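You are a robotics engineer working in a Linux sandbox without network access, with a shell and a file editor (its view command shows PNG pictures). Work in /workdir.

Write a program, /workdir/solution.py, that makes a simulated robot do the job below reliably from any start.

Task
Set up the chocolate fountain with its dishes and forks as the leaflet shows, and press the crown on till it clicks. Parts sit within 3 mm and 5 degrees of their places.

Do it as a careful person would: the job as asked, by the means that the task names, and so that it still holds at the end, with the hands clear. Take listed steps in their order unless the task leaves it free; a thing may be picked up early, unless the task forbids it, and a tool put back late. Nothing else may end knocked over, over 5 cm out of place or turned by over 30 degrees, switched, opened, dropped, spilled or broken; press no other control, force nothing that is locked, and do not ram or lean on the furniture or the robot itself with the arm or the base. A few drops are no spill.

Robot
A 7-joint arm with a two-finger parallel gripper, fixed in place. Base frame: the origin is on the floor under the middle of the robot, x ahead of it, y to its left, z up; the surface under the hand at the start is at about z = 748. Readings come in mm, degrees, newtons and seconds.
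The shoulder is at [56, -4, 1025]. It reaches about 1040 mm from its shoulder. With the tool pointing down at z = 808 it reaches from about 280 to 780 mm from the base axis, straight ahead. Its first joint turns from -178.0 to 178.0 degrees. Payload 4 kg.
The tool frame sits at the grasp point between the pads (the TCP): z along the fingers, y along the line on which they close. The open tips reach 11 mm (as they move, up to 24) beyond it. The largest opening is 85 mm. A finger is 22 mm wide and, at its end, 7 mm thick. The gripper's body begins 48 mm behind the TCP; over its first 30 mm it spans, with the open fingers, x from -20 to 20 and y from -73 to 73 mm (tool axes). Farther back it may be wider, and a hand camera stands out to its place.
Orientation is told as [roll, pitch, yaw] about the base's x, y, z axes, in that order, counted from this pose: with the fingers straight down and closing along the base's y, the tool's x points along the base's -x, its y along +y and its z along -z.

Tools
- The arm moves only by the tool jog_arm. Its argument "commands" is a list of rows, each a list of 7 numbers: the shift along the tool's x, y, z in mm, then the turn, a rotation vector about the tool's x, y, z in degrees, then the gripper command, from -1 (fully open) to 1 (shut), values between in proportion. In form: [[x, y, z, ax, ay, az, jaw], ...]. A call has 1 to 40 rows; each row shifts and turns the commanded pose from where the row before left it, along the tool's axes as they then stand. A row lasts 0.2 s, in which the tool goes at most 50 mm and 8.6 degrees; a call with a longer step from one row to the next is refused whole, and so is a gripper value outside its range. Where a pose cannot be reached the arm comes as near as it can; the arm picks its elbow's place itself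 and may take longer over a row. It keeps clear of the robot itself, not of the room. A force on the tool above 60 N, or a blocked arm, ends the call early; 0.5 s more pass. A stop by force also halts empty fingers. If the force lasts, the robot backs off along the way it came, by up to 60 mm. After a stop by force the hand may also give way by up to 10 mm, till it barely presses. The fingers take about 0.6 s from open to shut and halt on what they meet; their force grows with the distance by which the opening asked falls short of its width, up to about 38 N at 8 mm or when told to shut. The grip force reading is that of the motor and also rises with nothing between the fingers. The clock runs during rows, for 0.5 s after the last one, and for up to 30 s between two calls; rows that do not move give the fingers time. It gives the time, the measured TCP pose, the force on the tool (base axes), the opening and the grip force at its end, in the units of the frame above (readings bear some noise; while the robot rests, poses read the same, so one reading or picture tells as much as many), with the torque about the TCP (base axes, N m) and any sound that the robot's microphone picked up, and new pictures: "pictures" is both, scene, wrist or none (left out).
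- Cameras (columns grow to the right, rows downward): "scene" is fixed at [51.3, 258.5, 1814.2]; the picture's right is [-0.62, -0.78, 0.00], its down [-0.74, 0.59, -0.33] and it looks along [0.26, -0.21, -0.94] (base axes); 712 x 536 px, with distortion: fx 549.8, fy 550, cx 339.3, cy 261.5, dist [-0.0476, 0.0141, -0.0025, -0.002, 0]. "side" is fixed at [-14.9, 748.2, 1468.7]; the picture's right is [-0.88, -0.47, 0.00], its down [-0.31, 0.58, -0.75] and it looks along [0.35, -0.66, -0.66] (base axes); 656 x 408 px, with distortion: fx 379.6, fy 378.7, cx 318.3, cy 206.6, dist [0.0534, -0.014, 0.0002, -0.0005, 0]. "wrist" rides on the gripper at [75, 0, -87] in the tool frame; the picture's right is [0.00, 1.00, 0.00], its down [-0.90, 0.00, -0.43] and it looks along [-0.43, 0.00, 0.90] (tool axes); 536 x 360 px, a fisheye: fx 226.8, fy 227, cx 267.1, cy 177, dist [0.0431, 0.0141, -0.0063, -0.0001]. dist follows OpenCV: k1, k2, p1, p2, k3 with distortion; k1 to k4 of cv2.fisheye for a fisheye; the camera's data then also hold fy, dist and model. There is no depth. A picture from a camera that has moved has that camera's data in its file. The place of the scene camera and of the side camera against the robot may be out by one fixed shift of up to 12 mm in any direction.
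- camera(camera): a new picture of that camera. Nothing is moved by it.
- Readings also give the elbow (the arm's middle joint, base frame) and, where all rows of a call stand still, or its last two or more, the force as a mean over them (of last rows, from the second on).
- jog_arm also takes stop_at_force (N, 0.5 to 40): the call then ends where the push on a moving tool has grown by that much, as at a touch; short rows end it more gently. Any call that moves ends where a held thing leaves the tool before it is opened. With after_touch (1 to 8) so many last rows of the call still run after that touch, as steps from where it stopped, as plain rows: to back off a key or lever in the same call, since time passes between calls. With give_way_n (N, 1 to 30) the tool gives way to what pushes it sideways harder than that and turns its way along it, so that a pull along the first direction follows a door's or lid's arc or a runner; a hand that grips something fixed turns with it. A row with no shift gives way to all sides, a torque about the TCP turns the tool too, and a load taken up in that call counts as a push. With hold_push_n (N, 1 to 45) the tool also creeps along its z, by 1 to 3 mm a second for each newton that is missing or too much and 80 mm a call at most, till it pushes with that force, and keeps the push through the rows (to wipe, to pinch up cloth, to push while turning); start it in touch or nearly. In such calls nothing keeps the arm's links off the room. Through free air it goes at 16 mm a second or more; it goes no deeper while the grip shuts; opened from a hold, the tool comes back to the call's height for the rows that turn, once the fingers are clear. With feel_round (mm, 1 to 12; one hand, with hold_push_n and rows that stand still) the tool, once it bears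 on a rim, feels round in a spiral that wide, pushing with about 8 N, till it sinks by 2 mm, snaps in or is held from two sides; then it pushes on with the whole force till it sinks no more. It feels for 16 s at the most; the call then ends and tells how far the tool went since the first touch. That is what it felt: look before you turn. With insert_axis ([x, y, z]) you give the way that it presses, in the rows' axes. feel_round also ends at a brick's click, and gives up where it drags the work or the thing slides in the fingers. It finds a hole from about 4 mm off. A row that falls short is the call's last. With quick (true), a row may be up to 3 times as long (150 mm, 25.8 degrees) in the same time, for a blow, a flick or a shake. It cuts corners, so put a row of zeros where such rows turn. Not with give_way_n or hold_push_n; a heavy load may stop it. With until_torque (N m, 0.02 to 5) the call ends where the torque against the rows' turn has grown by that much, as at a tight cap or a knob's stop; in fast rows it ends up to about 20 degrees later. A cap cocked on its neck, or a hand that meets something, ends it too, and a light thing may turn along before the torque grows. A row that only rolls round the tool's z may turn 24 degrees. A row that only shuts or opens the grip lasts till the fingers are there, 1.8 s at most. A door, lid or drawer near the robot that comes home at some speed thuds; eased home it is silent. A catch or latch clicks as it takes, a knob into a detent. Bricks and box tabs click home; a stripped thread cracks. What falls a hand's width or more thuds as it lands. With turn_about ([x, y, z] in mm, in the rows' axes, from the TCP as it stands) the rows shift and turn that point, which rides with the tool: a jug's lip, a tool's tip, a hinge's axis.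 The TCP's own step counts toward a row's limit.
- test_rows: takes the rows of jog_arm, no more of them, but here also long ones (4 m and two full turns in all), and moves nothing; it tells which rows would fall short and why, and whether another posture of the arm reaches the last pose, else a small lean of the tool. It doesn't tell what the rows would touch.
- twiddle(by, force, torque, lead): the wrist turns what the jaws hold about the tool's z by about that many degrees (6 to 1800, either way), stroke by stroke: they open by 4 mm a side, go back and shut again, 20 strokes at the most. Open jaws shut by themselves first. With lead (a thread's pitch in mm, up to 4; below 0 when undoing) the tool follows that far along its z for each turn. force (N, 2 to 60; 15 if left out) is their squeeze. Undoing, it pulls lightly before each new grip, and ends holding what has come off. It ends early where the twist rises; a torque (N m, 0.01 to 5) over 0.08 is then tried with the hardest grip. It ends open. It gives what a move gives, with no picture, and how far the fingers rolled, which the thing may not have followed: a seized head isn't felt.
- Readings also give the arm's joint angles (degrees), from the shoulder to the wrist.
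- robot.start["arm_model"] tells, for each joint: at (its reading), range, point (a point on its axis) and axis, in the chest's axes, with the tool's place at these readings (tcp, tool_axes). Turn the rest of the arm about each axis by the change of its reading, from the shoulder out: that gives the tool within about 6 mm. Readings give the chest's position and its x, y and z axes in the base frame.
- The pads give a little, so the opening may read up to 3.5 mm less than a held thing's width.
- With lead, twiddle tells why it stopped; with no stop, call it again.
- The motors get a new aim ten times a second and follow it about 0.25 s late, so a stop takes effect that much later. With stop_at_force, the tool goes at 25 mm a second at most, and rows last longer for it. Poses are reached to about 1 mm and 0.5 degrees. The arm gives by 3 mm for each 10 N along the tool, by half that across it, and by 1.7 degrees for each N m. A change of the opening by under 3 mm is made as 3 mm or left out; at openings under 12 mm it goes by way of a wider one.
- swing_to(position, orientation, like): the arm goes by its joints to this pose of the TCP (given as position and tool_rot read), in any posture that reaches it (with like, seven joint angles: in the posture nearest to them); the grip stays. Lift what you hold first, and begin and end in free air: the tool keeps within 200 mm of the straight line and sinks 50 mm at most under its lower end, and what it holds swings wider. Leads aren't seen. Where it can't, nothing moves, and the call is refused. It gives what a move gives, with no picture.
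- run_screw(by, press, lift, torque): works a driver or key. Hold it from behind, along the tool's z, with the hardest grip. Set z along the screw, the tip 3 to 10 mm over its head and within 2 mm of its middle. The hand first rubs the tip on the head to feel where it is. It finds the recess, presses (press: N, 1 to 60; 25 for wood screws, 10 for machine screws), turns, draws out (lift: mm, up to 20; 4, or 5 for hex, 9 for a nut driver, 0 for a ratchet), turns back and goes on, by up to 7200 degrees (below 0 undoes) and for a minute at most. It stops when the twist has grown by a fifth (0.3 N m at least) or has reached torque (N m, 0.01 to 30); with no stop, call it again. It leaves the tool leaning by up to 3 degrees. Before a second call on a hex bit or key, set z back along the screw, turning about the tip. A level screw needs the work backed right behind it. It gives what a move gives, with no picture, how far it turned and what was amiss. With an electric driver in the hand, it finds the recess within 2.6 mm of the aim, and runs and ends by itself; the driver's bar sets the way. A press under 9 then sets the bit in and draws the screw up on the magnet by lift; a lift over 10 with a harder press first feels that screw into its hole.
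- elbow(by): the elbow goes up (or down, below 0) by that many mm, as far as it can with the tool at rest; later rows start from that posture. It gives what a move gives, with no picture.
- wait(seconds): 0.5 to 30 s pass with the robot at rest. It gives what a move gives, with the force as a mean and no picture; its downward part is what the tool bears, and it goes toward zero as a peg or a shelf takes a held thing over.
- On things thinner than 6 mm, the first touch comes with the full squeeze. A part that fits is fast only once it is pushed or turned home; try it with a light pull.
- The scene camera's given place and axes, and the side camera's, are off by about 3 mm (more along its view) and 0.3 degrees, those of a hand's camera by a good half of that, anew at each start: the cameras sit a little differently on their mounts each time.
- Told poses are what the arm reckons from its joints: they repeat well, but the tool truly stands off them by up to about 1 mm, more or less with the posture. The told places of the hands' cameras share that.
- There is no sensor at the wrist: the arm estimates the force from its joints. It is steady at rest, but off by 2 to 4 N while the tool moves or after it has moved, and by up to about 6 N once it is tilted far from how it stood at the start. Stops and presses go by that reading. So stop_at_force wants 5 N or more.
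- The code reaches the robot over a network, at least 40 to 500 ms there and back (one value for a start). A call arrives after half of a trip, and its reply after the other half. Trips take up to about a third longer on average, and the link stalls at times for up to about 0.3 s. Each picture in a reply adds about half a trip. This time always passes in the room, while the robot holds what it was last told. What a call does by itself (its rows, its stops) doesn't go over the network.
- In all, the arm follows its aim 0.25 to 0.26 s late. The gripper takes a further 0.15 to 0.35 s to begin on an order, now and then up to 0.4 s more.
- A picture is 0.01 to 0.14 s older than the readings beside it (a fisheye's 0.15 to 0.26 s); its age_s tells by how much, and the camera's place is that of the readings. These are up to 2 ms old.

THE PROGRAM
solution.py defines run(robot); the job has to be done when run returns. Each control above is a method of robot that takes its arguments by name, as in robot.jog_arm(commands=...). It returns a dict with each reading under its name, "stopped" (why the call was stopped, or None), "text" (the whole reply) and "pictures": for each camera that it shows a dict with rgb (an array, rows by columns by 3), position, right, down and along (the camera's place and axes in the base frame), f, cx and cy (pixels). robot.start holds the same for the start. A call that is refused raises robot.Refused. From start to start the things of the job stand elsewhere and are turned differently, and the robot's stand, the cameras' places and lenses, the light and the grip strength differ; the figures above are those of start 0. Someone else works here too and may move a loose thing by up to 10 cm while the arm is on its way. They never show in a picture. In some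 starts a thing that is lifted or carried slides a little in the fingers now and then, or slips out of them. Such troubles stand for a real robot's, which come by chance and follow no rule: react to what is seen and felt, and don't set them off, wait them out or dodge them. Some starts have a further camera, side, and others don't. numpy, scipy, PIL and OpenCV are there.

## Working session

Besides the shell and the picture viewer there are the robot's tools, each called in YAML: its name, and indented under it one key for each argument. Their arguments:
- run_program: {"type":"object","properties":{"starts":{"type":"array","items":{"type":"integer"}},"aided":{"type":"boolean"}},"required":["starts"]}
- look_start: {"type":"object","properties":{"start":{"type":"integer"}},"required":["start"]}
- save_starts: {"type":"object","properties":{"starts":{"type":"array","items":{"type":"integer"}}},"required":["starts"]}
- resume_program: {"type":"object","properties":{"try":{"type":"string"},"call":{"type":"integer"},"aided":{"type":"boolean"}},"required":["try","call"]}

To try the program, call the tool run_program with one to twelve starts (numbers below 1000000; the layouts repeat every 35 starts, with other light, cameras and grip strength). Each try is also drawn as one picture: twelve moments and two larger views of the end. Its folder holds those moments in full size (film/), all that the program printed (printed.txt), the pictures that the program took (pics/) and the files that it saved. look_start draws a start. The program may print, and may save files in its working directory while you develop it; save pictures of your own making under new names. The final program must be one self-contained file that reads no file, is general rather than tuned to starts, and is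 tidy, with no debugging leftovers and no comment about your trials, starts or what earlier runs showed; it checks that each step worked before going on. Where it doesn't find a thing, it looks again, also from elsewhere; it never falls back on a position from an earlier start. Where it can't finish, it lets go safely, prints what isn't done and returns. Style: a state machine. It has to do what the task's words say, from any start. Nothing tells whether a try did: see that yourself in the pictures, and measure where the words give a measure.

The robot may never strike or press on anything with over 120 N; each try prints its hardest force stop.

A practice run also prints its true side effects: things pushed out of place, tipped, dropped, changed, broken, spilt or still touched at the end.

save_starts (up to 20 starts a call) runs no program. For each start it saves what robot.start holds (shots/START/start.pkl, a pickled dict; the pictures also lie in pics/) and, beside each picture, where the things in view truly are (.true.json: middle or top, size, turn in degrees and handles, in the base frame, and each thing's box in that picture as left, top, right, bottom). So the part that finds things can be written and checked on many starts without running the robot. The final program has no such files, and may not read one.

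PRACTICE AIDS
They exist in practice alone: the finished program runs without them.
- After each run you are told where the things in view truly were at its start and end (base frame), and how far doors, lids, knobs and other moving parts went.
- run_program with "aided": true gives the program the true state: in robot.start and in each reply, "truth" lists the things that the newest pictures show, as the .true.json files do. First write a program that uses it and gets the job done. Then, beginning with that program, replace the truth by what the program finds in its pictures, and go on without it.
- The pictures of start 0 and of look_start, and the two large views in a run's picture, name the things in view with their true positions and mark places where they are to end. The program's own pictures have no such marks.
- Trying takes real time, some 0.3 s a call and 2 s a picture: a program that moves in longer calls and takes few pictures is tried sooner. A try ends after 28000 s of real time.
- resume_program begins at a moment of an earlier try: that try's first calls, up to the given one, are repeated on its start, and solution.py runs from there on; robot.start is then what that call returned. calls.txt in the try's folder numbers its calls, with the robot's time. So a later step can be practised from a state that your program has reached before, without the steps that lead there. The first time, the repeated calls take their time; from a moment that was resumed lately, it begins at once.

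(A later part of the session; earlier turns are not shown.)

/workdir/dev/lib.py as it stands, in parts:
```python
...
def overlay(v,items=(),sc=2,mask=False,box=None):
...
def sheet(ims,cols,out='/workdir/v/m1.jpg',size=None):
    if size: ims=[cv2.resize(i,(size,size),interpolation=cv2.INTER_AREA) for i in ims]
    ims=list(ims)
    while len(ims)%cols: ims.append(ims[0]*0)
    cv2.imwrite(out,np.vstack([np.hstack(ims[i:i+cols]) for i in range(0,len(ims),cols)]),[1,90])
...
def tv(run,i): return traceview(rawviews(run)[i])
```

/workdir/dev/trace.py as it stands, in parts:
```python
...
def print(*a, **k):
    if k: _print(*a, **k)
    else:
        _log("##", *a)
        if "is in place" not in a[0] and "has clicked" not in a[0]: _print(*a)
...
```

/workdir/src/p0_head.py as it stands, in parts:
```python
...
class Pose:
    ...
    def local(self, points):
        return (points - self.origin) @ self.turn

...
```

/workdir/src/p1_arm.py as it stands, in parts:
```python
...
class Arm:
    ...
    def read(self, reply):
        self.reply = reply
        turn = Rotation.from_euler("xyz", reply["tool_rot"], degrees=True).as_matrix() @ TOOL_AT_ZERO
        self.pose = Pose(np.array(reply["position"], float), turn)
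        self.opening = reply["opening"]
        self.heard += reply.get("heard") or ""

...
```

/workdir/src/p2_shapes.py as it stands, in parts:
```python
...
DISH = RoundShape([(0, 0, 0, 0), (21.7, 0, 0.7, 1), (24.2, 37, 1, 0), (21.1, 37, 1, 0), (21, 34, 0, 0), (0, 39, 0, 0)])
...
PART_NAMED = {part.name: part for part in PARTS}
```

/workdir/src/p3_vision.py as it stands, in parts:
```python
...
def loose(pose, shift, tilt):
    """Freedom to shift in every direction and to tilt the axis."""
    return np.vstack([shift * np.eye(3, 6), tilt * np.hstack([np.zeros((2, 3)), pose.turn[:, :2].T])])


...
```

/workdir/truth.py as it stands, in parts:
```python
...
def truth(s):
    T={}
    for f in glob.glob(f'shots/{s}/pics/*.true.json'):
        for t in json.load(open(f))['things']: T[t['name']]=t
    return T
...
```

run_program:
  starts: [1044,1045,1046,1047,1048,1049,1050,1051,1052,1053,1054,1055]
  aided: true

```text
start 1044: the program ran to its end; ended at 887 s after 502 calls; force stops 0; side effects: none; picture: runs/026_start1044/film.png
truly, at the start (base frame, mm): chocolate fountain base middle [264.0, 530.0, 786.0], turned -45.0 degrees; fountain basin middle [59.0, 834.0, 775.0], turned -45.0 degrees; spiral auger middle [547.0, 389.0, 825.0], turned -45.0 degrees; fountain tower middle [483.0, 453.0, 828.0], turned -45.0 degrees; large fountain tier middle [46.0, 638.0, 776.0], turned -45.0 degrees; middle fountain tier middle [-104.0, 704.0, 775.0], turned -8.0 degrees; small fountain tier middle [176.0, 743.0, 773.0], turned -45.0 degrees; strawberry dish middle [396.0, 167.0, 775.0], turned 51.0 degrees; marshmallow dish middle [310.0, 259.0, 775.0], turned -152.0 degrees; banana dish middle [479.0, 181.0, 780.0], turned -45.0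 degrees; fudge dish middle [470.0, 96.0, 768.0], turned -122.0 degrees; blue dipping fork middle [550.0, 252.0, 814.0], turned -45.0 degrees; green dipping fork middle [457.0, 345.0, 814.0], turned -45.0 degrees; orange dipping fork middle [410.0, 392.0, 814.0], turned -45.0 degrees; purple dipping fork middle [503.0, 299.0, 814.0], turned -45.0 degrees; fountain crown middle [611.0, 326.0, 772.0], turned -45.0 degrees
truly, at the end (base frame, mm): chocolate fountain base middle [264.0, 530.0, 786.0], turned -45.0 degrees; fountain basin middle [293.0, 559.0, 819.0], turned -68.0 degrees; spiral auger middle [293.0, 559.0, 873.0], turned -16.0 degrees; fountain tower middle [292.0, 559.0, 876.0], turned -14.0 degrees; large fountain tier middle [292.0, 560.0, 854.0], turned -67.0 degrees; middle fountain tier middle [292.0, 560.0, 886.0], turned -42.0 degrees; small fountain tier middle [292.0, 558.0, 917.0], turned -60.0 degrees; strawberry dish middle [135.0, 539.0, 776.0], turned 109.0 degrees; marshmallow dish middle [180.0, 493.0, 776.0], turned -48.0 degrees; banana dish middle [226.0, 448.0, 776.0], turned 37.0 degrees; fudge dish middle [272.0, 402.0, 776.0], turned -85.0 degrees; blue dipping fork middle [179.0, 598.0, 816.0], turned 1.0 degrees; green dipping fork middle [232.0, 651.0, 816.0], turned -7.0 degrees; orange dipping fork middle [385.0, 498.0, 816.0], turned -29.0 degrees; purple dipping fork middle [332.0, 446.0, 816.0], turned -22.0 degrees; fountain crown middle [292.0, 559.0, 948.0], turned -5.0 degrees
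The fountain is set up.

start 1045: the program ran to its end; ended at 845 s after 508 calls; force stops 0; side effects: none; picture: runs/026_start1045/film.png
truly, at the start (base frame, mm): chocolate fountain base middle [229.0, 424.0, 786.0], turned -45.0 degrees; fountain basin middle [21.0, 717.0, 775.0], turned -45.0 degrees; spiral auger middle [512.0, 283.0, 825.0], turned -45.0 degrees; fountain tower middle [448.0, 347.0, 828.0], turned -45.0 degrees; large fountain tier middle [8.0, 521.0, 776.0], turned -45.0 degrees; middle fountain tier middle [-103.0, 618.0, 775.0], turned -45.0 degrees; small fountain tier middle [138.0, 625.0, 773.0], turned -45.0 degrees; strawberry dish middle [387.0, 82.0, 780.0], turned 36.0 degrees; marshmallow dish middle [304.0, 215.0, 780.0], turned -45.0 degrees; banana dish middle [415.0, 5.0, 774.0], turned -124.0 degrees; fudge dish middle [351.0, 168.0, 780.0], turned -45.0 degrees; blue dipping fork middle [515.0, 146.0, 814.0], turned -45.0 degrees; green dipping fork middle [421.0, 239.0, 814.0], turned -45.0 degrees; orange dipping fork middle [375.0, 286.0, 814.0], turned -45.0 degrees; purple dipping fork middle [468.0, 193.0, 814.0], turned -45.0 degrees; fountain crown middle [575.0, 219.0, 772.0], turned -45.0 degrees
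truly, at the end (base frame, mm): chocolate fountain base middle [229.0, 424.0, 786.0], turned -45.0 degrees; fountain basin middle [256.0, 453.0, 819.0], turned -68.0 degrees; spiral auger middle [256.0, 453.0, 873.0], turned -4.0 degrees; fountain tower middle [256.0, 453.0, 876.0], turned -23.0 degrees; large fountain tier middle [255.0, 453.0, 854.0], turned -76.0 degrees; middle fountain tier middle [255.0, 453.0, 886.0], turned -78.0 degrees; small fountain tier middle [255.0, 452.0, 917.0], turned -60.0 degrees; strawberry dish middle [100.0, 432.0, 776.0], turned 126.0 degrees; marshmallow dish middle [146.0, 386.0, 776.0], turned 30.0 degrees; banana dish middle [191.0, 341.0, 776.0], turned -43.0 degrees; fudge dish middle [236.0, 296.0, 776.0], turned 23.0 degrees; blue dipping fork middle [144.0, 492.0, 816.0], turned 22.0 degrees; green dipping fork middle [197.0, 544.0, 816.0], turned -1.0 degrees; orange dipping fork middle [349.0, 392.0, 816.0], turned -37.0 degrees; purple dipping fork middle [297.0, 340.0, 816.0], turned -16.0 degrees; fountain crown middle [256.0, 453.0, 948.0], turned 0.0 degrees
The fountain is set up.

start 1046: the program ran to its end; ended at 1615 s after 885 calls; force stops 0; side effects: none; picture: runs/026_start1046/film.png
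truly, at the start (base frame, mm): chocolate fountain base middle [194.0, 460.0, 786.0], turned -45.0 degrees; fountain basin middle [-11.0, 764.0, 775.0], turned -45.0 degrees; spiral auger middle [477.0, 318.0, 825.0], turned -45.0 degrees; fountain tower middle [281.0, 134.0, 816.0], turned -173.0 degrees; large fountain tier middle [-24.0, 567.0, 776.0], turned -45.0 degrees; middle fountain tier middle [-187.0, 662.0, 772.0], turned 140.0 degrees; small fountain tier middle [106.0, 672.0, 773.0], turned -45.0 degrees; strawberry dish middle [362.0, 157.0, 780.0], turned -45.0 degrees; marshmallow dish middle [231.0, 234.0, 780.0], turned 136.0 degrees; banana dish middle [430.0, 56.0, 775.0], turned 157.0 degrees; fudge dish middle [105.0, 317.0, 768.0], turned 48.0 degrees; blue dipping fork middle [479.0, 181.0, 814.0], turned -45.0 degrees; green dipping fork middle [386.0, 274.0, 814.0], turned -45.0 degrees; orange dipping fork middle [339.0, 321.0, 814.0], turned -45.0 degrees; purple dipping fork middle [433.0, 228.0, 814.0], turned -45.0 degrees; fountain crown middle [540.0, 255.0, 772.0], turned -45.0 degrees
truly, at the end (base frame, mm): chocolate fountain base middle [194.0, 460.0, 786.0], turned -45.0 degrees; fountain basin middle [222.0, 487.0, 819.0], turned -68.0 degrees; spiral auger middle [222.0, 487.0, 873.0], turned -3.0 degrees; fountain tower middle [223.0, 487.0, 876.0], turned -128.0 degrees; large fountain tier middle [223.0, 487.0, 854.0], turned -68.0 degrees; middle fountain tier middle [223.0, 487.0, 886.0], turned 96.0 degrees; small fountain tier middle [223.0, 487.0, 917.0], turned -53.0 degrees; strawberry dish middle [65.0, 467.0, 776.0], turned 14.0 degrees; marshmallow dish middle [110.0, 422.0, 776.0], turned 166.0 degrees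; banana dish middle [104.0, 673.0, 780.0], turned 173.0 degrees; fudge dish middle [77.0, 551.0, 775.0], turned 73.0 degrees; blue dipping fork middle [109.0, 528.0, 816.0], turned -4.0 degrees; green dipping fork middle [161.0, 580.0, 816.0], turned 3.0 degrees; orange dipping fork middle [314.0, 427.0, 816.0], turned -37.0 degrees; purple dipping fork middle [262.0, 375.0, 816.0], turned -19.0 degrees; fountain crown middle [223.0, 487.0, 948.0], turned 8.0 degrees
  return _methods._mean(a, axis=axis, dtype=dtype,
  ret = ret.dtype.type(ret / rcount)
Not done: the fudge dish is not in place; the banana dish is not in place.

start 1047: the program ran to its end; ended at 1118 s after 525 calls; force stops 0; side effects: none; picture: runs/026_start1047/film.png
truly, at the start (base frame, mm): chocolate fountain base middle [300.0, 424.0, 786.0], turned -45.0 degrees; fountain basin middle [73.0, 735.0, 775.0], turned -43.0 degrees; spiral auger middle [583.0, 283.0, 825.0], turned -45.0 degrees; fountain tower middle [519.0, 347.0, 828.0], turned -45.0 degrees; large fountain tier middle [66.0, 539.0, 776.0], turned -43.0 degrees; middle fountain tier middle [-48.0, 633.0, 775.0], turned -43.0 degrees; small fountain tier middle [193.0, 647.0, 773.0], turned -43.0 degrees; strawberry dish middle [409.0, 137.0, 780.0], turned -100.0 degrees; marshmallow dish middle [375.0, 215.0, 780.0], turned -45.0 degrees; banana dish middle [469.0, 29.0, 775.0], turned -52.0 degrees; fudge dish middle [530.0, -5.0, 768.0], turned -37.0 degrees; blue dipping fork middle [585.0, 146.0, 814.0], turned -45.0 degrees; green dipping fork middle [492.0, 239.0, 814.0], turned -45.0 degrees; orange dipping fork middle [445.0, 286.0, 814.0], turned -45.0 degrees; purple dipping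 fork middle [539.0, 193.0, 814.0], turned -45.0 degrees; fountain crown middle [646.0, 219.0, 772.0], turned -45.0 degrees
truly, at the end (base frame, mm): chocolate fountain base middle [300.0, 424.0, 786.0], turned -45.0 degrees; fountain basin middle [328.0, 453.0, 819.0], turned -73.0 degrees; spiral auger middle [327.0, 453.0, 873.0], turned -15.0 degrees; fountain tower middle [327.0, 453.0, 876.0], turned -7.0 degrees; large fountain tier middle [327.0, 452.0, 854.0], turned -74.0 degrees; middle fountain tier middle [327.0, 453.0, 886.0], turned -82.0 degrees; small fountain tier middle [328.0, 453.0, 917.0], turned -57.0 degrees; strawberry dish middle [171.0, 432.0, 776.0], turned -25.0 degrees; marshmallow dish middle [217.0, 386.0, 776.0], turned -90.0 degrees; banana dish middle [261.0, 341.0, 776.0], turned 20.0 degrees; fudge dish middle [306.0, 295.0, 776.0], turned 61.0 degrees; blue dipping fork middle [215.0, 492.0, 816.0], turned 15.0 degrees; green dipping fork middle [267.0, 545.0, 816.0], turned -8.0 degrees; orange dipping fork middle [420.0, 392.0, 816.0], turned -37.0 degrees; purple dipping fork middle [368.0, 340.0, 816.0], turned -23.0 degrees; fountain crown middle [327.0, 453.0, 948.0], turned -7.0 degrees
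The fountain is set up.

start 1048: the program ran to its end; ended at 925 s after 537 calls; force stops 0; side effects: none; picture: runs/026_start1048/film.png
truly, at the start (base frame, mm): chocolate fountain base middle [264.0, 530.0, 786.0], turned -45.0 degrees; fountain basin middle [59.0, 834.0, 775.0], turned -45.0 degrees; spiral auger middle [541.0, 382.0, 825.0], turned -44.0 degrees; fountain tower middle [477.0, 444.0, 828.0], turned -44.0 degrees; large fountain tier middle [46.0, 638.0, 776.0], turned -45.0 degrees; middle fountain tier middle [-65.0, 735.0, 775.0], turned -45.0 degrees; small fountain tier middle [176.0, 743.0, 773.0], turned -45.0 degrees; strawberry dish middle [428.0, 219.0, 780.0], turned -44.0 degrees; marshmallow dish middle [295.0, 298.0, 780.0], turned -116.0 degrees; banana dish middle [450.0, 104.0, 775.0], turned 164.0 degrees; fudge dish middle [355.0, 196.0, 775.0], turned -134.0 degrees; blue dipping fork middle [545.0, 244.0, 814.0], turned -44.0 degrees; green dipping fork middle [451.0, 337.0, 814.0], turned -44.0 degrees; orange dipping fork middle [404.0, 383.0, 814.0], turned -44.0 degrees; purple dipping fork middle [498.0, 291.0, 814.0], turned -44.0 degrees; fountain crown middle [605.0, 319.0, 772.0], turned -44.0 degrees
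truly, at the end (base frame, mm): chocolate fountain base middle [264.0, 530.0, 786.0], turned -45.0 degrees; fountain basin middle [293.0, 558.0, 819.0], turned -68.0 degrees; spiral auger middle [292.0, 558.0, 873.0], turned -13.0 degrees; fountain tower middle [293.0, 558.0, 876.0], turned -52.0 degrees; large fountain tier middle [293.0, 558.0, 854.0], turned -68.0 degrees; middle fountain tier middle [294.0, 558.0, 886.0], turned -77.0 degrees; small fountain tier middle [294.0, 559.0, 917.0], turned -60.0 degrees; strawberry dish middle [136.0, 537.0, 776.0], turned 31.0 degrees; marshmallow dish middle [181.0, 492.0, 776.0], turned -71.0 degrees; banana dish middle [226.0, 448.0, 776.0], turned -124.0 degrees; fudge dish middle [272.0, 402.0, 776.0], turned -123.0 degrees; blue dipping fork middle [179.0, 598.0, 816.0], turned -3.0 degrees; green dipping fork middle [231.0, 651.0, 816.0], turned -7.0 degrees; orange dipping fork middle [384.0, 498.0, 816.0], turned -29.0 degrees; purple dipping fork middle [332.0, 446.0, 816.0], turned -15.0 degrees; fountain crown middle [293.0, 558.0, 948.0], turned 0.0 degrees
The middle tier has left the fingers.
The fountain is set up.

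start 1049: the program ran to its end; ended at 836 s after 489 calls; force stops 0; side effects: none; picture: runs/026_start1049/film.png
truly, at the start (base frame, mm): chocolate fountain base middle [370.0, 424.0, 786.0], turned -45.0 degrees; fountain basin middle [165.0, 728.0, 775.0], turned -45.0 degrees; spiral auger middle [653.0, 283.0, 825.0], turned -45.0 degrees; fountain tower middle [590.0, 347.0, 828.0], turned -45.0 degrees; large fountain tier middle [153.0, 532.0, 776.0], turned -45.0 degrees; middle fountain tier middle [15.0, 591.0, 775.0], turned -105.0 degrees; small fountain tier middle [283.0, 637.0, 773.0], turned -45.0 degrees; strawberry dish middle [539.0, 122.0, 780.0], turned -45.0 degrees; marshmallow dish middle [390.0, 201.0, 780.0], turned 47.0 degrees; banana dish middle [612.0, 17.0, 768.0], turned -84.0 degrees; fudge dish middle [492.0, 168.0, 780.0], turned -45.0 degrees; blue dipping fork middle [656.0, 146.0, 814.0], turned -45.0 degrees; green dipping fork middle [563.0, 239.0, 814.0], turned -45.0 degrees; orange dipping fork middle [516.0, 286.0, 814.0], turned -45.0 degrees; purple dipping fork middle [609.0, 193.0, 814.0], turned -45.0 degrees; fountain crown middle [717.0, 219.0, 772.0], turned -45.0 degrees
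truly, at the end (base frame, mm): chocolate fountain base middle [370.0, 424.0, 786.0], turned -45.0 degrees; fountain basin middle [399.0, 452.0, 819.0], turned -75.0 degrees; spiral auger middle [399.0, 453.0, 873.0], turned -16.0 degrees; fountain tower middle [399.0, 452.0, 876.0], turned -21.0 degrees; large fountain tier middle [400.0, 452.0, 854.0], turned -67.0 degrees; middle fountain tier middle [399.0, 452.0, 886.0], turned -150.0 degrees; small fountain tier middle [399.0, 452.0, 917.0], turned -57.0 degrees; strawberry dish middle [241.0, 431.0, 776.0], turned 46.0 degrees; marshmallow dish middle [288.0, 387.0, 776.0], turned 10.0 degrees; banana dish middle [332.0, 340.0, 776.0], turned -10.0 degrees; fudge dish middle [378.0, 296.0, 776.0], turned 7.0 degrees; blue dipping fork middle [285.0, 492.0, 816.0], turned 8.0 degrees; green dipping fork middle [338.0, 545.0, 816.0], turned -7.0 degrees; orange dipping fork middle [490.0, 392.0, 816.0], turned -31.0 degrees; purple dipping fork middle [438.0, 340.0, 816.0], turned -23.0 degrees; fountain crown middle [399.0, 452.0, 948.0], turned -16.0 degrees
The fountain is set up.

start 1050: the program ran to its end; ended at 881 s after 538 calls; force stops 0; side effects: none; picture: runs/026_start1050/film.png
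truly, at the start (base frame, mm): chocolate fountain base middle [412.0, 38.0, 786.0], turned -90.0 degrees; fountain basin middle [470.0, 396.0, 775.0], turned -88.0 degrees; spiral auger middle [505.0, -262.0, 825.0], turned -88.0 degrees; fountain tower middle [502.0, -172.0, 828.0], turned -88.0 degrees; large fountain tier middle [327.0, 260.0, 776.0], turned -88.0 degrees; middle fountain tier middle [266.0, 430.0, 773.0], turned 28.0 degrees; small fountain tier middle [494.0, 249.0, 773.0], turned -88.0 degrees; strawberry dish middle [311.0, -301.0, 780.0], turned -88.0 degrees; marshmallow dish middle [307.0, -169.0, 780.0], turned -88.0 degrees; banana dish middle [313.0, -367.0, 780.0], turned -88.0 degrees; fudge dish middle [309.0, -235.0, 780.0], turned -88.0 degrees; blue dipping fork middle [413.0, -364.0, 814.0], turned -88.0 degrees; green dipping fork middle [409.0, -232.0, 814.0], turned -88.0 degrees; orange dipping fork middle [406.0, -166.0, 814.0], turned -88.0 degrees; purple dipping fork middle [411.0, -298.0, 814.0], turned -88.0 degrees; fountain crown middle [245.0, -310.0, 766.0], turned -75.0 degrees
truly, at the end (base frame, mm): chocolate fountain base middle [412.0, 38.0, 786.0], turned -90.0 degrees; fountain basin middle [453.0, 38.0, 819.0], turned -148.0 degrees; spiral auger middle [453.0, 38.0, 873.0], turned -51.0 degrees; fountain tower middle [452.0, 38.0, 876.0], turned -103.0 degrees; large fountain tier middle [452.0, 38.0, 854.0], turned -57.0 degrees; middle fountain tier middle [452.0, 38.0, 886.0], turned -31.0 degrees; small fountain tier middle [453.0, 38.0, 917.0], turned -110.0 degrees; strawberry dish middle [327.0, 134.0, 776.0], turned 24.0 degrees; marshmallow dish middle [327.0, 70.0, 776.0], turned -111.0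 degrees; banana dish middle [326.0, 6.0, 776.0], turned 25.0 degrees; fudge dish middle [325.0, -58.0, 776.0], turned -50.0 degrees; blue dipping fork middle [400.0, 146.0, 816.0], turned -20.0 degrees; green dipping fork middle [474.0, 146.0, 816.0], turned -36.0 degrees; orange dipping fork middle [474.0, -70.0, 816.0], turned -74.0 degrees; purple dipping fork middle [400.0, -70.0, 816.0], turned -67.0 degrees; fountain crown middle [452.0, 38.0, 948.0], turned -46.0 degrees
The fountain is set up.

start 1051: the program ran to its end; ended at 972 s after 511 calls; force stops 0; side effects: none; picture: runs/026_start1051/film.png
truly, at the start (base frame, mm): chocolate fountain base middle [264.0, 460.0, 786.0], turned -45.0 degrees; fountain basin middle [47.0, 760.0, 775.0], turned -43.0 degrees; spiral auger middle [547.0, 318.0, 825.0], turned -45.0 degrees; fountain tower middle [484.0, 382.0, 828.0], turned -45.0 degrees; large fountain tier middle [41.0, 563.0, 776.0], turned -43.0 degrees; middle fountain tier middle [-74.0, 656.0, 775.0], turned -43.0 degrees; small fountain tier middle [167.0, 673.0, 773.0], turned -43.0 degrees; strawberry dish middle [368.0, 159.0, 780.0], turned 124.0 degrees; marshmallow dish middle [323.0, 238.0, 780.0], turned -45.0 degrees; banana dish middle [479.0, 110.0, 780.0], turned -45.0 degrees; fudge dish middle [427.0, 62.0, 774.0], turned -63.0 degrees; blue dipping fork middle [550.0, 181.0, 814.0], turned -45.0 degrees; green dipping fork middle [457.0, 275.0, 814.0], turned -45.0 degrees; orange dipping fork middle [410.0, 321.0, 814.0], turned -45.0 degrees; purple dipping fork middle [503.0, 228.0, 814.0], turned -45.0 degrees; fountain crown middle [611.0, 255.0, 772.0], turned -45.0 degrees
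truly, at the end (base frame, mm): chocolate fountain base middle [264.0, 460.0, 786.0], turned -45.0 degrees; fountain basin middle [293.0, 488.0, 819.0], turned -66.0 degrees; spiral auger middle [292.0, 487.0, 873.0], turned -8.0 degrees; fountain tower middle [292.0, 487.0, 876.0], turned -30.0 degrees; large fountain tier middle [292.0, 486.0, 854.0], turned -65.0 degrees; middle fountain tier middle [293.0, 487.0, 886.0], turned -79.0 degrees; small fountain tier middle [292.0, 486.0, 917.0], turned -58.0 degrees; strawberry dish middle [136.0, 468.0, 776.0], turned -157.0 degrees; marshmallow dish middle [181.0, 422.0, 776.0], turned 15.0 degrees; banana dish middle [227.0, 377.0, 776.0], turned 45.0 degrees; fudge dish middle [272.0, 331.0, 776.0], turned -37.0 degrees; blue dipping fork middle [179.0, 527.0, 816.0], turned -13.0 degrees; green dipping fork middle [232.0, 580.0, 816.0], turned -7.0 degrees; orange dipping fork middle [384.0, 427.0, 816.0], turned -51.0 degrees; purple dipping fork middle [332.0, 375.0, 816.0], turned -24.0 degrees; fountain crown middle [292.0, 487.0, 948.0], turned 0.0 degrees
The fountain is set up.

start 1052: the program ran to its end; ended at 972 s after 510 calls; force stops 0; side effects: none; picture: runs/026_start1052/film.png
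truly, at the start (base frame, mm): chocolate fountain base middle [335.0, 389.0, 786.0], turned -45.0 degrees; fountain basin middle [130.0, 693.0, 775.0], turned -45.0 degrees; spiral auger middle [618.0, 248.0, 825.0], turned -45.0 degrees; fountain tower middle [554.0, 311.0, 828.0], turned -45.0 degrees; large fountain tier middle [117.0, 496.0, 776.0], turned -45.0 degrees; middle fountain tier middle [-51.0, 584.0, 772.0], turned 126.0 degrees; small fountain tier middle [247.0, 601.0, 773.0], turned -45.0 degrees; strawberry dish middle [503.0, 86.0, 780.0], turned -45.0 degrees; marshmallow dish middle [527.0, -36.0, 774.0], turned -30.0 degrees; banana dish middle [457.0, 31.0, 774.0], turned -137.0 degrees; fudge dish middle [344.0, 145.0, 774.0], turned -169.0 degrees; blue dipping fork middle [621.0, 111.0, 814.0], turned -45.0 degrees; green dipping fork middle [527.0, 204.0, 814.0], turned -45.0 degrees; orange dipping fork middle [481.0, 251.0, 814.0], turned -45.0 degrees; purple dipping fork middle [574.0, 157.0, 814.0], turned -45.0 degrees; fountain crown middle [682.0, 184.0, 772.0], turned -45.0 degrees
truly, at the end (base frame, mm): chocolate fountain base middle [335.0, 389.0, 786.0], turned -45.0 degrees; fountain basin middle [364.0, 418.0, 819.0], turned -75.0 degrees; spiral auger middle [363.0, 418.0, 873.0], turned -16.0 degrees; fountain tower middle [364.0, 419.0, 876.0], turned -13.0 degrees; large fountain tier middle [364.0, 419.0, 854.0], turned -83.0 degrees; middle fountain tier middle [364.0, 419.0, 886.0], turned 73.0 degrees; small fountain tier middle [364.0, 419.0, 917.0], turned -67.0 degrees; strawberry dish middle [206.0, 397.0, 776.0], turned 37.0 degrees; marshmallow dish middle [252.0, 351.0, 776.0], turned -62.0 degrees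; banana dish middle [297.0, 307.0, 776.0], turned -57.0 degrees; fudge dish middle [342.0, 261.0, 776.0], turned -170.0 degrees; blue dipping fork middle [250.0, 457.0, 816.0], turned 14.0 degrees; green dipping fork middle [303.0, 509.0, 816.0], turned 0.0 degrees; orange dipping fork middle [455.0, 357.0, 816.0], turned -31.0 degrees; purple dipping fork middle [403.0, 304.0, 816.0], turned -14.0 degrees; fountain crown middle [364.0, 419.0, 948.0], turned -9.0 degrees
The fountain is set up.

start 1053: the program ran to its end; ended at 927 s after 531 calls; force stops 0; side effects: none; picture: runs/026_start1053/film.png
truly, at the start (base frame, mm): chocolate fountain base middle [335.0, 318.0, 786.0], turned -45.0 degrees; fountain basin middle [115.0, 620.0, 775.0], turned -42.0 degrees; spiral auger middle [618.0, 177.0, 825.0], turned -45.0 degrees; fountain tower middle [554.0, 241.0, 828.0], turned -45.0 degrees; large fountain tier middle [113.0, 423.0, 776.0], turned -42.0 degrees; middle fountain tier middle [-77.0, 531.0, 770.0], turned -35.0 degrees; small fountain tier middle [237.0, 535.0, 773.0], turned -42.0 degrees; strawberry dish middle [567.0, -91.0, 775.0], turned 145.0 degrees; marshmallow dish middle [368.0, 48.0, 774.0], turned 34.0 degrees; banana dish middle [429.0, -11.0, 774.0], turned -40.0 degrees; fudge dish middle [457.0, 62.0, 780.0], turned -45.0 degrees; blue dipping fork middle [621.0, 40.0, 814.0], turned -45.0 degrees; green dipping fork middle [527.0, 133.0, 814.0], turned -45.0 degrees; orange dipping fork middle [481.0, 180.0, 814.0], turned -45.0 degrees; purple dipping fork middle [574.0, 86.0, 814.0], turned -45.0 degrees; fountain crown middle [682.0, 113.0, 772.0], turned -45.0 degrees
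truly, at the end (base frame, mm): chocolate fountain base middle [335.0, 318.0, 786.0], turned -45.0 degrees; fountain basin middle [364.0, 347.0, 819.0], turned -72.0 degrees; spiral auger middle [363.0, 347.0, 873.0], turned -15.0 degrees; fountain tower middle [364.0, 348.0, 876.0], turned -17.0 degrees; large fountain tier middle [364.0, 348.0, 854.0], turned -101.0 degrees; middle fountain tier middle [364.0, 348.0, 886.0], turned -98.0 degrees; small fountain tier middle [363.0, 347.0, 917.0], turned -71.0 degrees; strawberry dish middle [206.0, 326.0, 776.0], turned -63.0 degrees; marshmallow dish middle [253.0, 281.0, 776.0], turned -12.0 degrees; banana dish middle [297.0, 236.0, 776.0], turned 41.0 degrees; fudge dish middle [343.0, 190.0, 776.0], turned -15.0 degrees; blue dipping fork middle [250.0, 386.0, 816.0], turned 11.0 degrees; green dipping fork middle [303.0, 439.0, 816.0], turned 1.0 degrees; orange dipping fork middle [455.0, 286.0, 816.0], turned -30.0 degrees; purple dipping fork middle [403.0, 234.0, 816.0], turned -16.0 degrees; fountain crown middle [364.0, 348.0, 948.0], turned -1.0 degrees
The fountain is set up.

start 1054: the program ran to its end; ended at 993 s after 495 calls; force stops 0; side effects: none; picture: runs/026_start1054/film.png
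truly, at the start (base frame, mm): chocolate fountain base middle [335.0, 530.0, 786.0], turned -45.0 degrees; fountain basin middle [115.0, 847.0, 775.0], turned -45.0 degrees; spiral auger middle [618.0, 389.0, 825.0], turned -45.0 degrees; fountain tower middle [554.0, 453.0, 828.0], turned -45.0 degrees; large fountain tier middle [102.0, 651.0, 776.0], turned -45.0 degrees; middle fountain tier middle [-79.0, 762.0, 771.0], turned -34.0 degrees; small fountain tier middle [232.0, 756.0, 773.0], turned -45.0 degrees; strawberry dish middle [432.0, 197.0, 768.0], turned 82.0 degrees; marshmallow dish middle [384.0, 318.0, 780.0], turned 61.0 degrees; banana dish middle [550.0, 181.0, 780.0], turned -45.0 degrees; fudge dish middle [457.0, 275.0, 780.0], turned -45.0 degrees; blue dipping fork middle [621.0, 252.0, 814.0], turned -45.0 degrees; green dipping fork middle [527.0, 345.0, 814.0], turned -45.0 degrees; orange dipping fork middle [481.0, 392.0, 814.0], turned -45.0 degrees; purple dipping fork middle [574.0, 299.0, 814.0], turned -45.0 degrees; fountain crown middle [682.0, 326.0, 772.0], turned -45.0 degrees
truly, at the end (base frame, mm): chocolate fountain base middle [335.0, 530.0, 786.0], turned -45.0 degrees; fountain basin middle [362.0, 559.0, 819.0], turned -75.0 degrees; spiral auger middle [363.0, 558.0, 873.0], turned -22.0 degrees; fountain tower middle [363.0, 559.0, 876.0], turned -4.0 degrees; large fountain tier middle [364.0, 558.0, 854.0], turned -76.0 degrees; middle fountain tier middle [363.0, 559.0, 886.0], turned -115.0 degrees; small fountain tier middle [364.0, 559.0, 917.0], turned -60.0 degrees; strawberry dish middle [207.0, 538.0, 776.0], turned 158.0 degrees; marshmallow dish middle [252.0, 493.0, 776.0], turned 8.0 degrees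; banana dish middle [297.0, 447.0, 776.0], turned 32.0 degrees; fudge dish middle [342.0, 403.0, 776.0], turned -30.0 degrees; blue dipping fork middle [250.0, 598.0, 816.0], turned 7.0 degrees; green dipping fork middle [302.0, 651.0, 816.0], turned -14.0 degrees; orange dipping fork middle [455.0, 498.0, 816.0], turned -37.0 degrees; purple dipping fork middle [403.0, 446.0, 816.0], turned -23.0 degrees; fountain crown middle [363.0, 559.0, 948.0], turned -6.0 degrees
The fountain is set up.

start 1055: the program ran to its end; ended at 1095 s after 573 calls; force stops 0; side effects: none; picture: runs/026_start1055/film.png
truly, at the start (base frame, mm): chocolate fountain base middle [371.0, 495.0, 786.0], turned -45.0 degrees; fountain basin middle [165.0, 799.0, 775.0], turned -45.0 degrees; spiral auger middle [653.0, 349.0, 825.0], turned -45.0 degrees; fountain tower middle [589.0, 412.0, 828.0], turned -45.0 degrees; large fountain tier middle [153.0, 602.0, 776.0], turned -45.0 degrees; middle fountain tier middle [41.0, 700.0, 775.0], turned -45.0 degrees; small fountain tier middle [283.0, 707.0, 773.0], turned -45.0 degrees; strawberry dish middle [538.0, 188.0, 780.0], turned -45.0 degrees; marshmallow dish middle [445.0, 281.0, 780.0], turned -45.0 degrees; banana dish middle [613.0, 62.0, 771.0], turned -149.0 degrees; fudge dish middle [491.0, 234.0, 780.0], turned -45.0 degrees; blue dipping fork middle [655.0, 211.0, 814.0], turned -45.0 degrees; green dipping fork middle [562.0, 305.0, 814.0], turned -45.0 degrees; orange dipping fork middle [516.0, 352.0, 814.0], turned -45.0 degrees; purple dipping fork middle [609.0, 258.0, 814.0], turned -45.0 degrees; fountain crown middle [716.0, 285.0, 772.0], turned -45.0 degrees
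truly, at the end (base frame, mm): chocolate fountain base middle [371.0, 495.0, 786.0], turned -45.0 degrees; fountain basin middle [399.0, 523.0, 819.0], turned -68.0 degrees; spiral auger middle [399.0, 523.0, 873.0], turned -15.0 degrees; fountain tower middle [399.0, 522.0, 876.0], turned 13.0 degrees; large fountain tier middle [399.0, 522.0, 854.0], turned -68.0 degrees; middle fountain tier middle [399.0, 522.0, 886.0], turned -75.0 degrees; small fountain tier middle [400.0, 522.0, 917.0], turned -59.0 degrees; strawberry dish middle [242.0, 503.0, 776.0], turned 26.0 degrees; marshmallow dish middle [288.0, 457.0, 776.0], turned -88.0 degrees; banana dish middle [332.0, 413.0, 776.0], turned -86.0 degrees; fudge dish middle [378.0, 366.0, 776.0], turned 18.0 degrees; blue dipping fork middle [286.0, 563.0, 816.0], turned -1.0 degrees; green dipping fork middle [338.0, 615.0, 816.0], turned -9.0 degrees; orange dipping fork middle [491.0, 462.0, 816.0], turned -36.0 degrees; purple dipping fork middle [438.0, 410.0, 816.0], turned -24.0 degrees; fountain crown middle [399.0, 522.0, 948.0], turned -8.0 degrees
The tower has left the fingers.
The fountain is set up.
```

```bash
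cd /workdir; python dev/sum2.py runs/026* | cut -c1-900; grep -n -A75 "^NEXT_PART fudge" runs/026_start1046/trace.txt | grep -v "  view\|  elbow" | cut -c1-190 | head -70
```

```text
026_start1044 
026_start1045 
026_start1046 FIND_PART>FIND_PART fudge dish v73; SHORT TAKE fudge dish; SHORT TAKE fudge dish; SHORT TAKE fudge dish; TAKE>FIND_PART fudge dish v75; held err fudge dish v80 [-4.8 -1.7  6.8]; CARRY>SET_DOWN fudge dish v80; SET_DOWN>FIND_PART fudge dish v80; SHORT FIND_PART fudge dish; SHORT TAKE fudge dish; TAKE>FIND_PART fudge dish v83; SHORT FIND_PART fudge dish; SHORT TAKE fudge dish; CARRY>SET_DOWN fudge dish v88; SET_DOWN>FIND_PART fudge dish v88; FIND_PART>FIND_PART fudge dish v100; CARRY>SET_DOWN fudge dish v105; SET_DOWN>FIND_PART fudge dish v105; SHORT CARRY fudge dish; SHORT CARRY fudge dish; SHORT CARRY fudge dish; SHORT CARRY fudge dish; SHORT CARRY fudge dish; SHORT CARRY fudge dish; CARRY>SET_DOWN fudge dish v110; SHORT SET_DOWN fudge dish; SHORT SET_DOWN fudge dish; SHORT SET_DOWN fudge dish; SHORT SET_DOWN fudge dish; 'heard': 'thud'}; SHORT SET_DOWN fudge dish; SET_DOWN>
026_start1047 TAKE>FIND_PART basin v13; FIND_PART>FIND_PART basin v18
026_start1048 middle tier TOUCH in take; The middle tier has left the fingers.; TAKE>FIND_PART middle tier v46; FIND_PART>FIND_PART middle tier v51; crown 4 touches
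026_start1049 
026_start1050 
026_start1051 
026_start1052 FIND_PART>FIND_PART strawberry dish v95
026_start1053 crown 4 touches
026_start1054 
026_start1055 The tower has left the fingers.; CARRY>FIND_PART tower v30; FIND_PART>FIND_PART tower v35; FIND_PART>FIND_PART banana dish v90; CARRY>SET_DOWN banana dish v95; SET_DOWN>FIND_PART banana dish v95
248:NEXT_PART fudge dish -> FIND_PART t=466 call 263 cpu 96 J3 -14.9
256-  search fudge dish 0.32 [-204.4  -31.4    6.2] tilt 13.8 ERR [-2.2  1.1  5.9] truetilt 0
257-  search fudge dish 0.35 [-204.1  -38.9   43.9] tilt 171.9 ERR [-3.  -0.2  3.8] truetilt 0
258-  search fudge dish 0.31 [-203.2  -36.7    7.5] tilt 0.0 ERR [-1.   1.6  7.8] truetilt 0
259-FIND_PART fudge dish -> FIND_PART t=484 call 278 cpu 144 J3 8.6
264-  measure 0.46 [45. 46.] [-204.   -38.1   40.3] tilt 175.9 ERR [-2.   0.5  0.1] truetilt 0
265-FIND_PART fudge dish -> TAKE t=525 call 285 cpu 144 J3 -21.4
266-  plan Plan(lean=-120, spin=np.float64(-172.5), opening=64, rest=Pose(origin=array([-27. , 726.9, 784.6]), turn=array([[-0. ,  0.1,  1. ],
267-       [ 0. , -1. ,  0.1],
268-       [ 1. ,  0. ,  0. ]]))) [-7.5 56.   1. ]
269-  jog 287 {} [-194.6  -60.1  142.6] tilt 150.9 F [1.5, -1.3, 0.5] w 64.0  {'out of reach, approached as far as the arm can': "row 10 (row 10: the arm would meet the robot's body; short b
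270-  SHORT [-194.6  -60.1  142.6] tilt 150.9 goal [-213.8  -26.2  143. ] tilt 124.0 [99.5, 10.4, -4.4, 141.7, 63.2, 30.8, -123.2] chest axes: [[1.0, 0.0, 0.0], [0.0, 1.0, 0.0], [0.0, 0.0, 1
271-  swing 289 False [26.1, 38.7, -120.0, 120.8, 58.4, 97.1, -120.7]
272-  jog 290 {} [-194.6  -61.1  300.2] tilt 150.9 F [0.8, -1.5, 0.2] w 64.0  {'out of reach, approached as far as the arm can': "row 2 (row 2: the arm would meet the robot's body; short by 
273-  SHORT [-194.6  -61.1  300.2] tilt 150.9 goal [-213.8  -26.2   83. ] tilt 124.0 [26.2, 38.6, -119.9, 120.8, 58.3, 97.1, -120.7] chest axes: [[1.0, 0.0, 0.0], [0.0, 1.0, 0.0], [0.0, 0.0,
274-  swing 292 True [67.5, 0.5, -10.0, 107.7, 0.2, 56.9, -0.2]
275-  jog 293 {} [-172.7  -23.2  203.3] tilt 146.8 F [0.7, -1.9, 1.9] w 64.0  {'out of reach, approached as far as the arm can': "row 8 (row 8: the arm would meet the robot's body; short by 
276-  SHORT [-172.7  -23.2  203.3] tilt 146.8 goal [-213.8  -26.2   83. ] tilt 124.0 [82.1, 6.7, -26.6, 131.9, 54.8, 42.3, -110.6] chest axes: [[1.0, 0.0, 0.0], [0.0, 1.0, 0.0], [0.0, 0.0, 1
277-  swing 295 True [56.2, 1.1, -24.9, 107.2, 0.9, 56.9, -0.7]
278-TAKE fudge dish -> FIND_PART t=561 call 295 cpu 147 J3 -24.9
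283-  measure 0.46 [45. 47.] [-204.2  -38.2   39.9] tilt 176.2 ERR [-2.   0.  -0.4] truetilt 0
284-FIND_PART fudge dish -> TAKE t=570 call 302 cpu 148 J3 -2.7
285-  plan Plan(lean=-120, spin=np.float64(-150.0), opening=64, rest=Pose(origin=array([-27. , 726.9, 784.6]), turn=array([[-0. ,  0.1,  1. ],
286-       [ 0. , -1. ,  0.1],
287-       [ 1. ,  0. ,  0. ]]))) [-29.9  56.4  -1.3]
289-  measure 0.41 [43. 51. 30.] [-204.4  -38.4   39.7] tilt 175.5 ERR [-2.  -1.4 -0.6] truetilt 0
290-  jog 308 {'stop_at_force': 8} [-209.7  -23.5   25.8] tilt 121.9 F [-3.2, -0.9, 2.4] w 64.0  
291-  grip 46.0 48.3
293-TAKE fudge dish -> CARRY t=591 call 311 cpu 151 J3 -5.1
296-  held 0.65 foot change [  5.6  -0.8 -11.9] swing 1.4 ERR [-4.8 -1.7  6.8] truetilt 90
297-CARRY fudge dish -> SET_DOWN t=601 call 315 cpu 151 J3 -22.1
299-  jog 319 {'stop_at_force': 6} [  8.7 330.2  52. ] tilt 147.5 F [2.1, -0.4, 0.7] w 45.6 stopped in row 7: the force on the tool changed by as much a 
300-SET_DOWN fudge dish -> FIND_PART t=611 call 321 cpu 151 J3 -19.5
301-  jog 323 {} [-27.4 292.2 312.5] tilt 149.6 F [-1.1, -1.6, 1.0] w 84.7  {'out of reach, approached as far as the arm can': 'row 10 (row 10: joint 4 at its end (1 is at the shoulder); sho
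302-  SHORT [-27.4 292.2 312.5] tilt 149.6 goal [-59.1 350.8 313.5] tilt 168.0 [108.2, 64.8, -15.9, 2.8, 48.3, 111.2, 83.2] chest axes: [[1.0, 0.0, 0.0], [0.0, 1.0, 0.0], [0.0, 0.0, 1.0]]
303-  swing 325 True [94.2, 29.9, -1.9, 68.0, 1.3, 67.2, -0.9]
306-  measure 0.41 [38. 44.] [ -4.8 340.2  38.7] tilt 103.0 ERR [ 1.5 -0.2 -0.8] truetilt 87
307-FIND_PART fudge dish -> TAKE t=628 call 329 cpu 151 J3 -2.3
308-  plan Plan(lean=60, spin=np.float64(-157.5), opening=64, rest=Pose(origin=array([-23.7, 567.2, 760.6]), turn=array([[1., 0., 0.],
309-       [0., 1., 0.],
310-       [0., 0., 1.]]))) [  3.5 -44.1  22.4]
311-  jog 331 {} [ 35.4 272.8 309. ] tilt 170.0 F [0.4, 0.7, -0.6] w 64.0  {'out of reach, approached as far as the arm can': 'row 7 (row 7: joint 4 at its end (1 is at the shoulder); short 
312-  SHORT [ 35.4 272.8 309. ] tilt 170.0 goal [ 11.8 300.3 309.7] tilt 131.6 [89.7, 61.7, -0.5, 2.3, -1.0, 106.1, 1.0] chest axes: [[1.0, 0.0, 0.0], [0.0, 1.0, 0.0], [0.0, 0.0, 1.0]]
313-  swing 333 True [88.3, 29.9, -3.1, 68.0, 1.4, 67.2, -0.6]
315-  measure 0.25 [41. 41.  9.] [ -5.1 340.3  39.9] tilt 103.7 ERR [1.1 0.  0.1] truetilt 87
316-TAKE fudge dish -> FIND_PART t=654 call 336 cpu 163 J3 -11.4
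317-  jog 338 {} [  6.1 299.1 309. ] tilt 136.3 F [0.7, 0.9, 0.0] w 84.7  {'out of reach, approached as far as the arm can': 'row 8 (row 8: joint 4 at its end (1 is at the shoulder); short b
318-  SHORT [  6.1 299.1 309. ] tilt 136.3 goal [-45.8 290.5 309.7] tilt 168.0 [75.7, 68.8, -7.4, 2.4, -38.6, 106.4, -69.3] chest axes: [[1.0, 0.0, 0.0], [0.0, 1.0, 0.0], [0.0, 0.0, 1.0]]
319-  swing 340 True [92.4, 29.7, -2.0, 68.3, 1.3, 66.9, -0.7]
323-  measure 0.41 [37. 46.] [ -5.1 340.1  39.8] tilt 104.6 ERR [ 1.3 -0.5 -0.3] truetilt 87
```

```bash
cd /workdir && grep -n "search fudge\|^SURVEY\|search banana" runs/026_start1046/trace.txt | head; cat > /tmp/d.py <<'E'
exec(open('dev/lib.py').read())
run='026_start1046'; ims=[]; part=PART_NAMED['fudge dish']
for i in (68,70,74,75):
    v=tv(run,i); p=v.loose.get(part); t=v.truth.get('fudge dish'); print(i,t and t['centre'],p and (v.tray.local(p.origin),p.tilt))
    ims.append(overlay(v,[(DISH,p)] if p and i!=75 else [],sc=1.4))
sheet(ims,2)
E
python /tmp/d.py; grep -n "^[A-Z_]* .*dish ->" runs/026_start1046/trace.txt | cut -c1-80 | tr '\n' ';' | sed 's/ dish//g; s/ call [0-9]* cpu [0-9]* J3 [-0-9.]*//g' | cut -c1-3000
```

```text
27:  search fudge dish 0.31 [-206.4  -40.2    1.4] tilt 0.0 ERR [-0.7 -3.6  1.7] truetilt 0
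28:  search banana dish 0.51 [-159.3 -444.1    8.8] tilt 21.3 ERR [-1.5 -0.1  0.7] truetilt 23
37:SURVEY  -> NEXT_PART t=36 call 25 cpu 46 J3 37.9
256:  search fudge dish 0.32 [-204.4  -31.4    6.2] tilt 13.8 ERR [-2.2  1.1  5.9] truetilt 0
257:  search fudge dish 0.35 [-204.1  -38.9   43.9] tilt 171.9 ERR [-3.  -0.2  3.8] truetilt 0
258:  search fudge dish 0.31 [-203.2  -36.7    7.5] tilt 0.0 ERR [-1.   1.6  7.8] truetilt 0
353:  search fudge dish 0.11 [-188.9  106.2    7.5] tilt 24.4 ERR [  44.7 -140.5   -7. ] truetilt 180
354:  search fudge dish 0.44 [-114.8  231.    50.4] tilt 178.4 ERR [ 1.5 -0.4 -2.9] truetilt 180
355:  search fudge dish 0.24 [-174.4   99.7   57.7] tilt 37.7 ERR [  50.9 -147.8   40.7] truetilt 180
363:  search fudge dish 0.17 [-164.8  453.1    6.4] tilt 21.8 ERR [-195.2  128.4   -7.7] truetilt 180
68 [105.0, 317.0, 768.0] None
70 [105.0, 317.0, 768.0] None
74 [105.0, 317.0, 768.0] (array([-204.11,  -38.87,   43.78]), np.float64(171.87233503490077))
75 [105.0, 317.0, 768.0] (array([-204.11,  -38.87,   43.78]), np.float64(171.87233503490077))
248:NEXT_PART fudge -> FIND_PART t=466;259:FIND_PART fudge -> FIND_PART t=484;265:FIND_PART fudge -> TAKE t=525;278:TAKE fudge -> FIND_PART t=561;284:FIND_PART fudge -> TAKE t=570;293:TAKE fudge -> CARRY t=591;297:CARRY fudge -> SET_DOWN t=601;300:SET_DOWN fudge -> FIND_PART t=611;307:FIND_PART fudge -> TAKE t=628;316:TAKE fudge -> FIND_PART t=654;324:FIND_PART fudge -> TAKE t=671;336:TAKE fudge -> CARRY t=706;340:CARRY fudge -> SET_DOWN t=719;343:SET_DOWN fudge -> FIND_PART t=728;365:FIND_PART fudge -> FIND_PART t=776;369:FIND_PART fudge -> TAKE t=800;379:TAKE fudge -> CARRY t=825;383:CARRY fudge -> SET_DOWN t=837;386:SET_DOWN fudge -> FIND_PART t=847;391:FIND_PART fudge -> TAKE t=856;401:TAKE fudge -> CARRY t=882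;419:CARRY fudge -> SET_DOWN t=894;435:SET_DOWN fudge -> FIND_PART t=903;436:FIND_PART fudge -> LEAVE_PART t=903;437:LEAVE_PART fudge -> NEXT_PART t=903;438:NEXT_PART banana -> FIND_PART t=903;557:FIND_PART banana -> FIND_PART t=966;563:FIND_PART banana -> TAKE t=1004;573:TAKE banana -> CARRY t=1026;577:CARRY banana -> SET_DOWN t=1042;579:SET_DOWN banana -> FIND_PART t=1050;586:FIND_PART banana -> TAKE t=1067;598:TAKE banana -> CARRY t=1101;602:CARRY banana -> SET_DOWN t=1111;604:SET_DOWN banana -> FIND_PART t=1119;615:FIND_PART banana -> FIND_PART t=1136;619:FIND_PART banana -> TAKE t=1142;629:TAKE banana -> CARRY t=1165;633:CARRY banana -> SET_DOWN t=1178;636:SET_DOWN banana -> FIND_PART t=1188;648:FIND_PART banana -> FIND_PART t=1210;652:FIND_PART banana -> TAKE t=1216;665:TAKE banana -> FIND_PART t=1254;669:FIND_PART banana -> TAKE t=1261;679:TAKE banana -> CARRY t=1287;682:CARRY banana -> SET_DOWN t=1294;684:SET_DOWN banana -> FIND_PART t=1302;685:FIND_PART banana -> LEAVE_PART t=1302;686:LEAVE_PART banana -> NEXT_PART t=1302;687:NEXT_PART marshmallow -> FIND_PART t=1302;691:FIND_PART marshmallow -> TAKE t=1317;698:TAKE marshmallow -> CARRY t=1329;702:CARRY marshmallow -> INSERT t=1335;708:INSERT marshmallow -> CHECK t=1346;714:CHECK marshmallow -> NEXT_PART t=1352;715:NEXT_PART strawberry -> FIND_PART t=1352;723:FIND_PART strawberry -> FIND_PART t=1365;727:FIND_PART strawberry -> TAKE t=1371;734:TAKE strawberry -> CARRY t=1387;738:CARRY strawberry -> INSERT t=1397;744:INSERT strawberry -> CHECK t=1406;750:CHECK strawberry -> NEXT_PART t=1412;
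```

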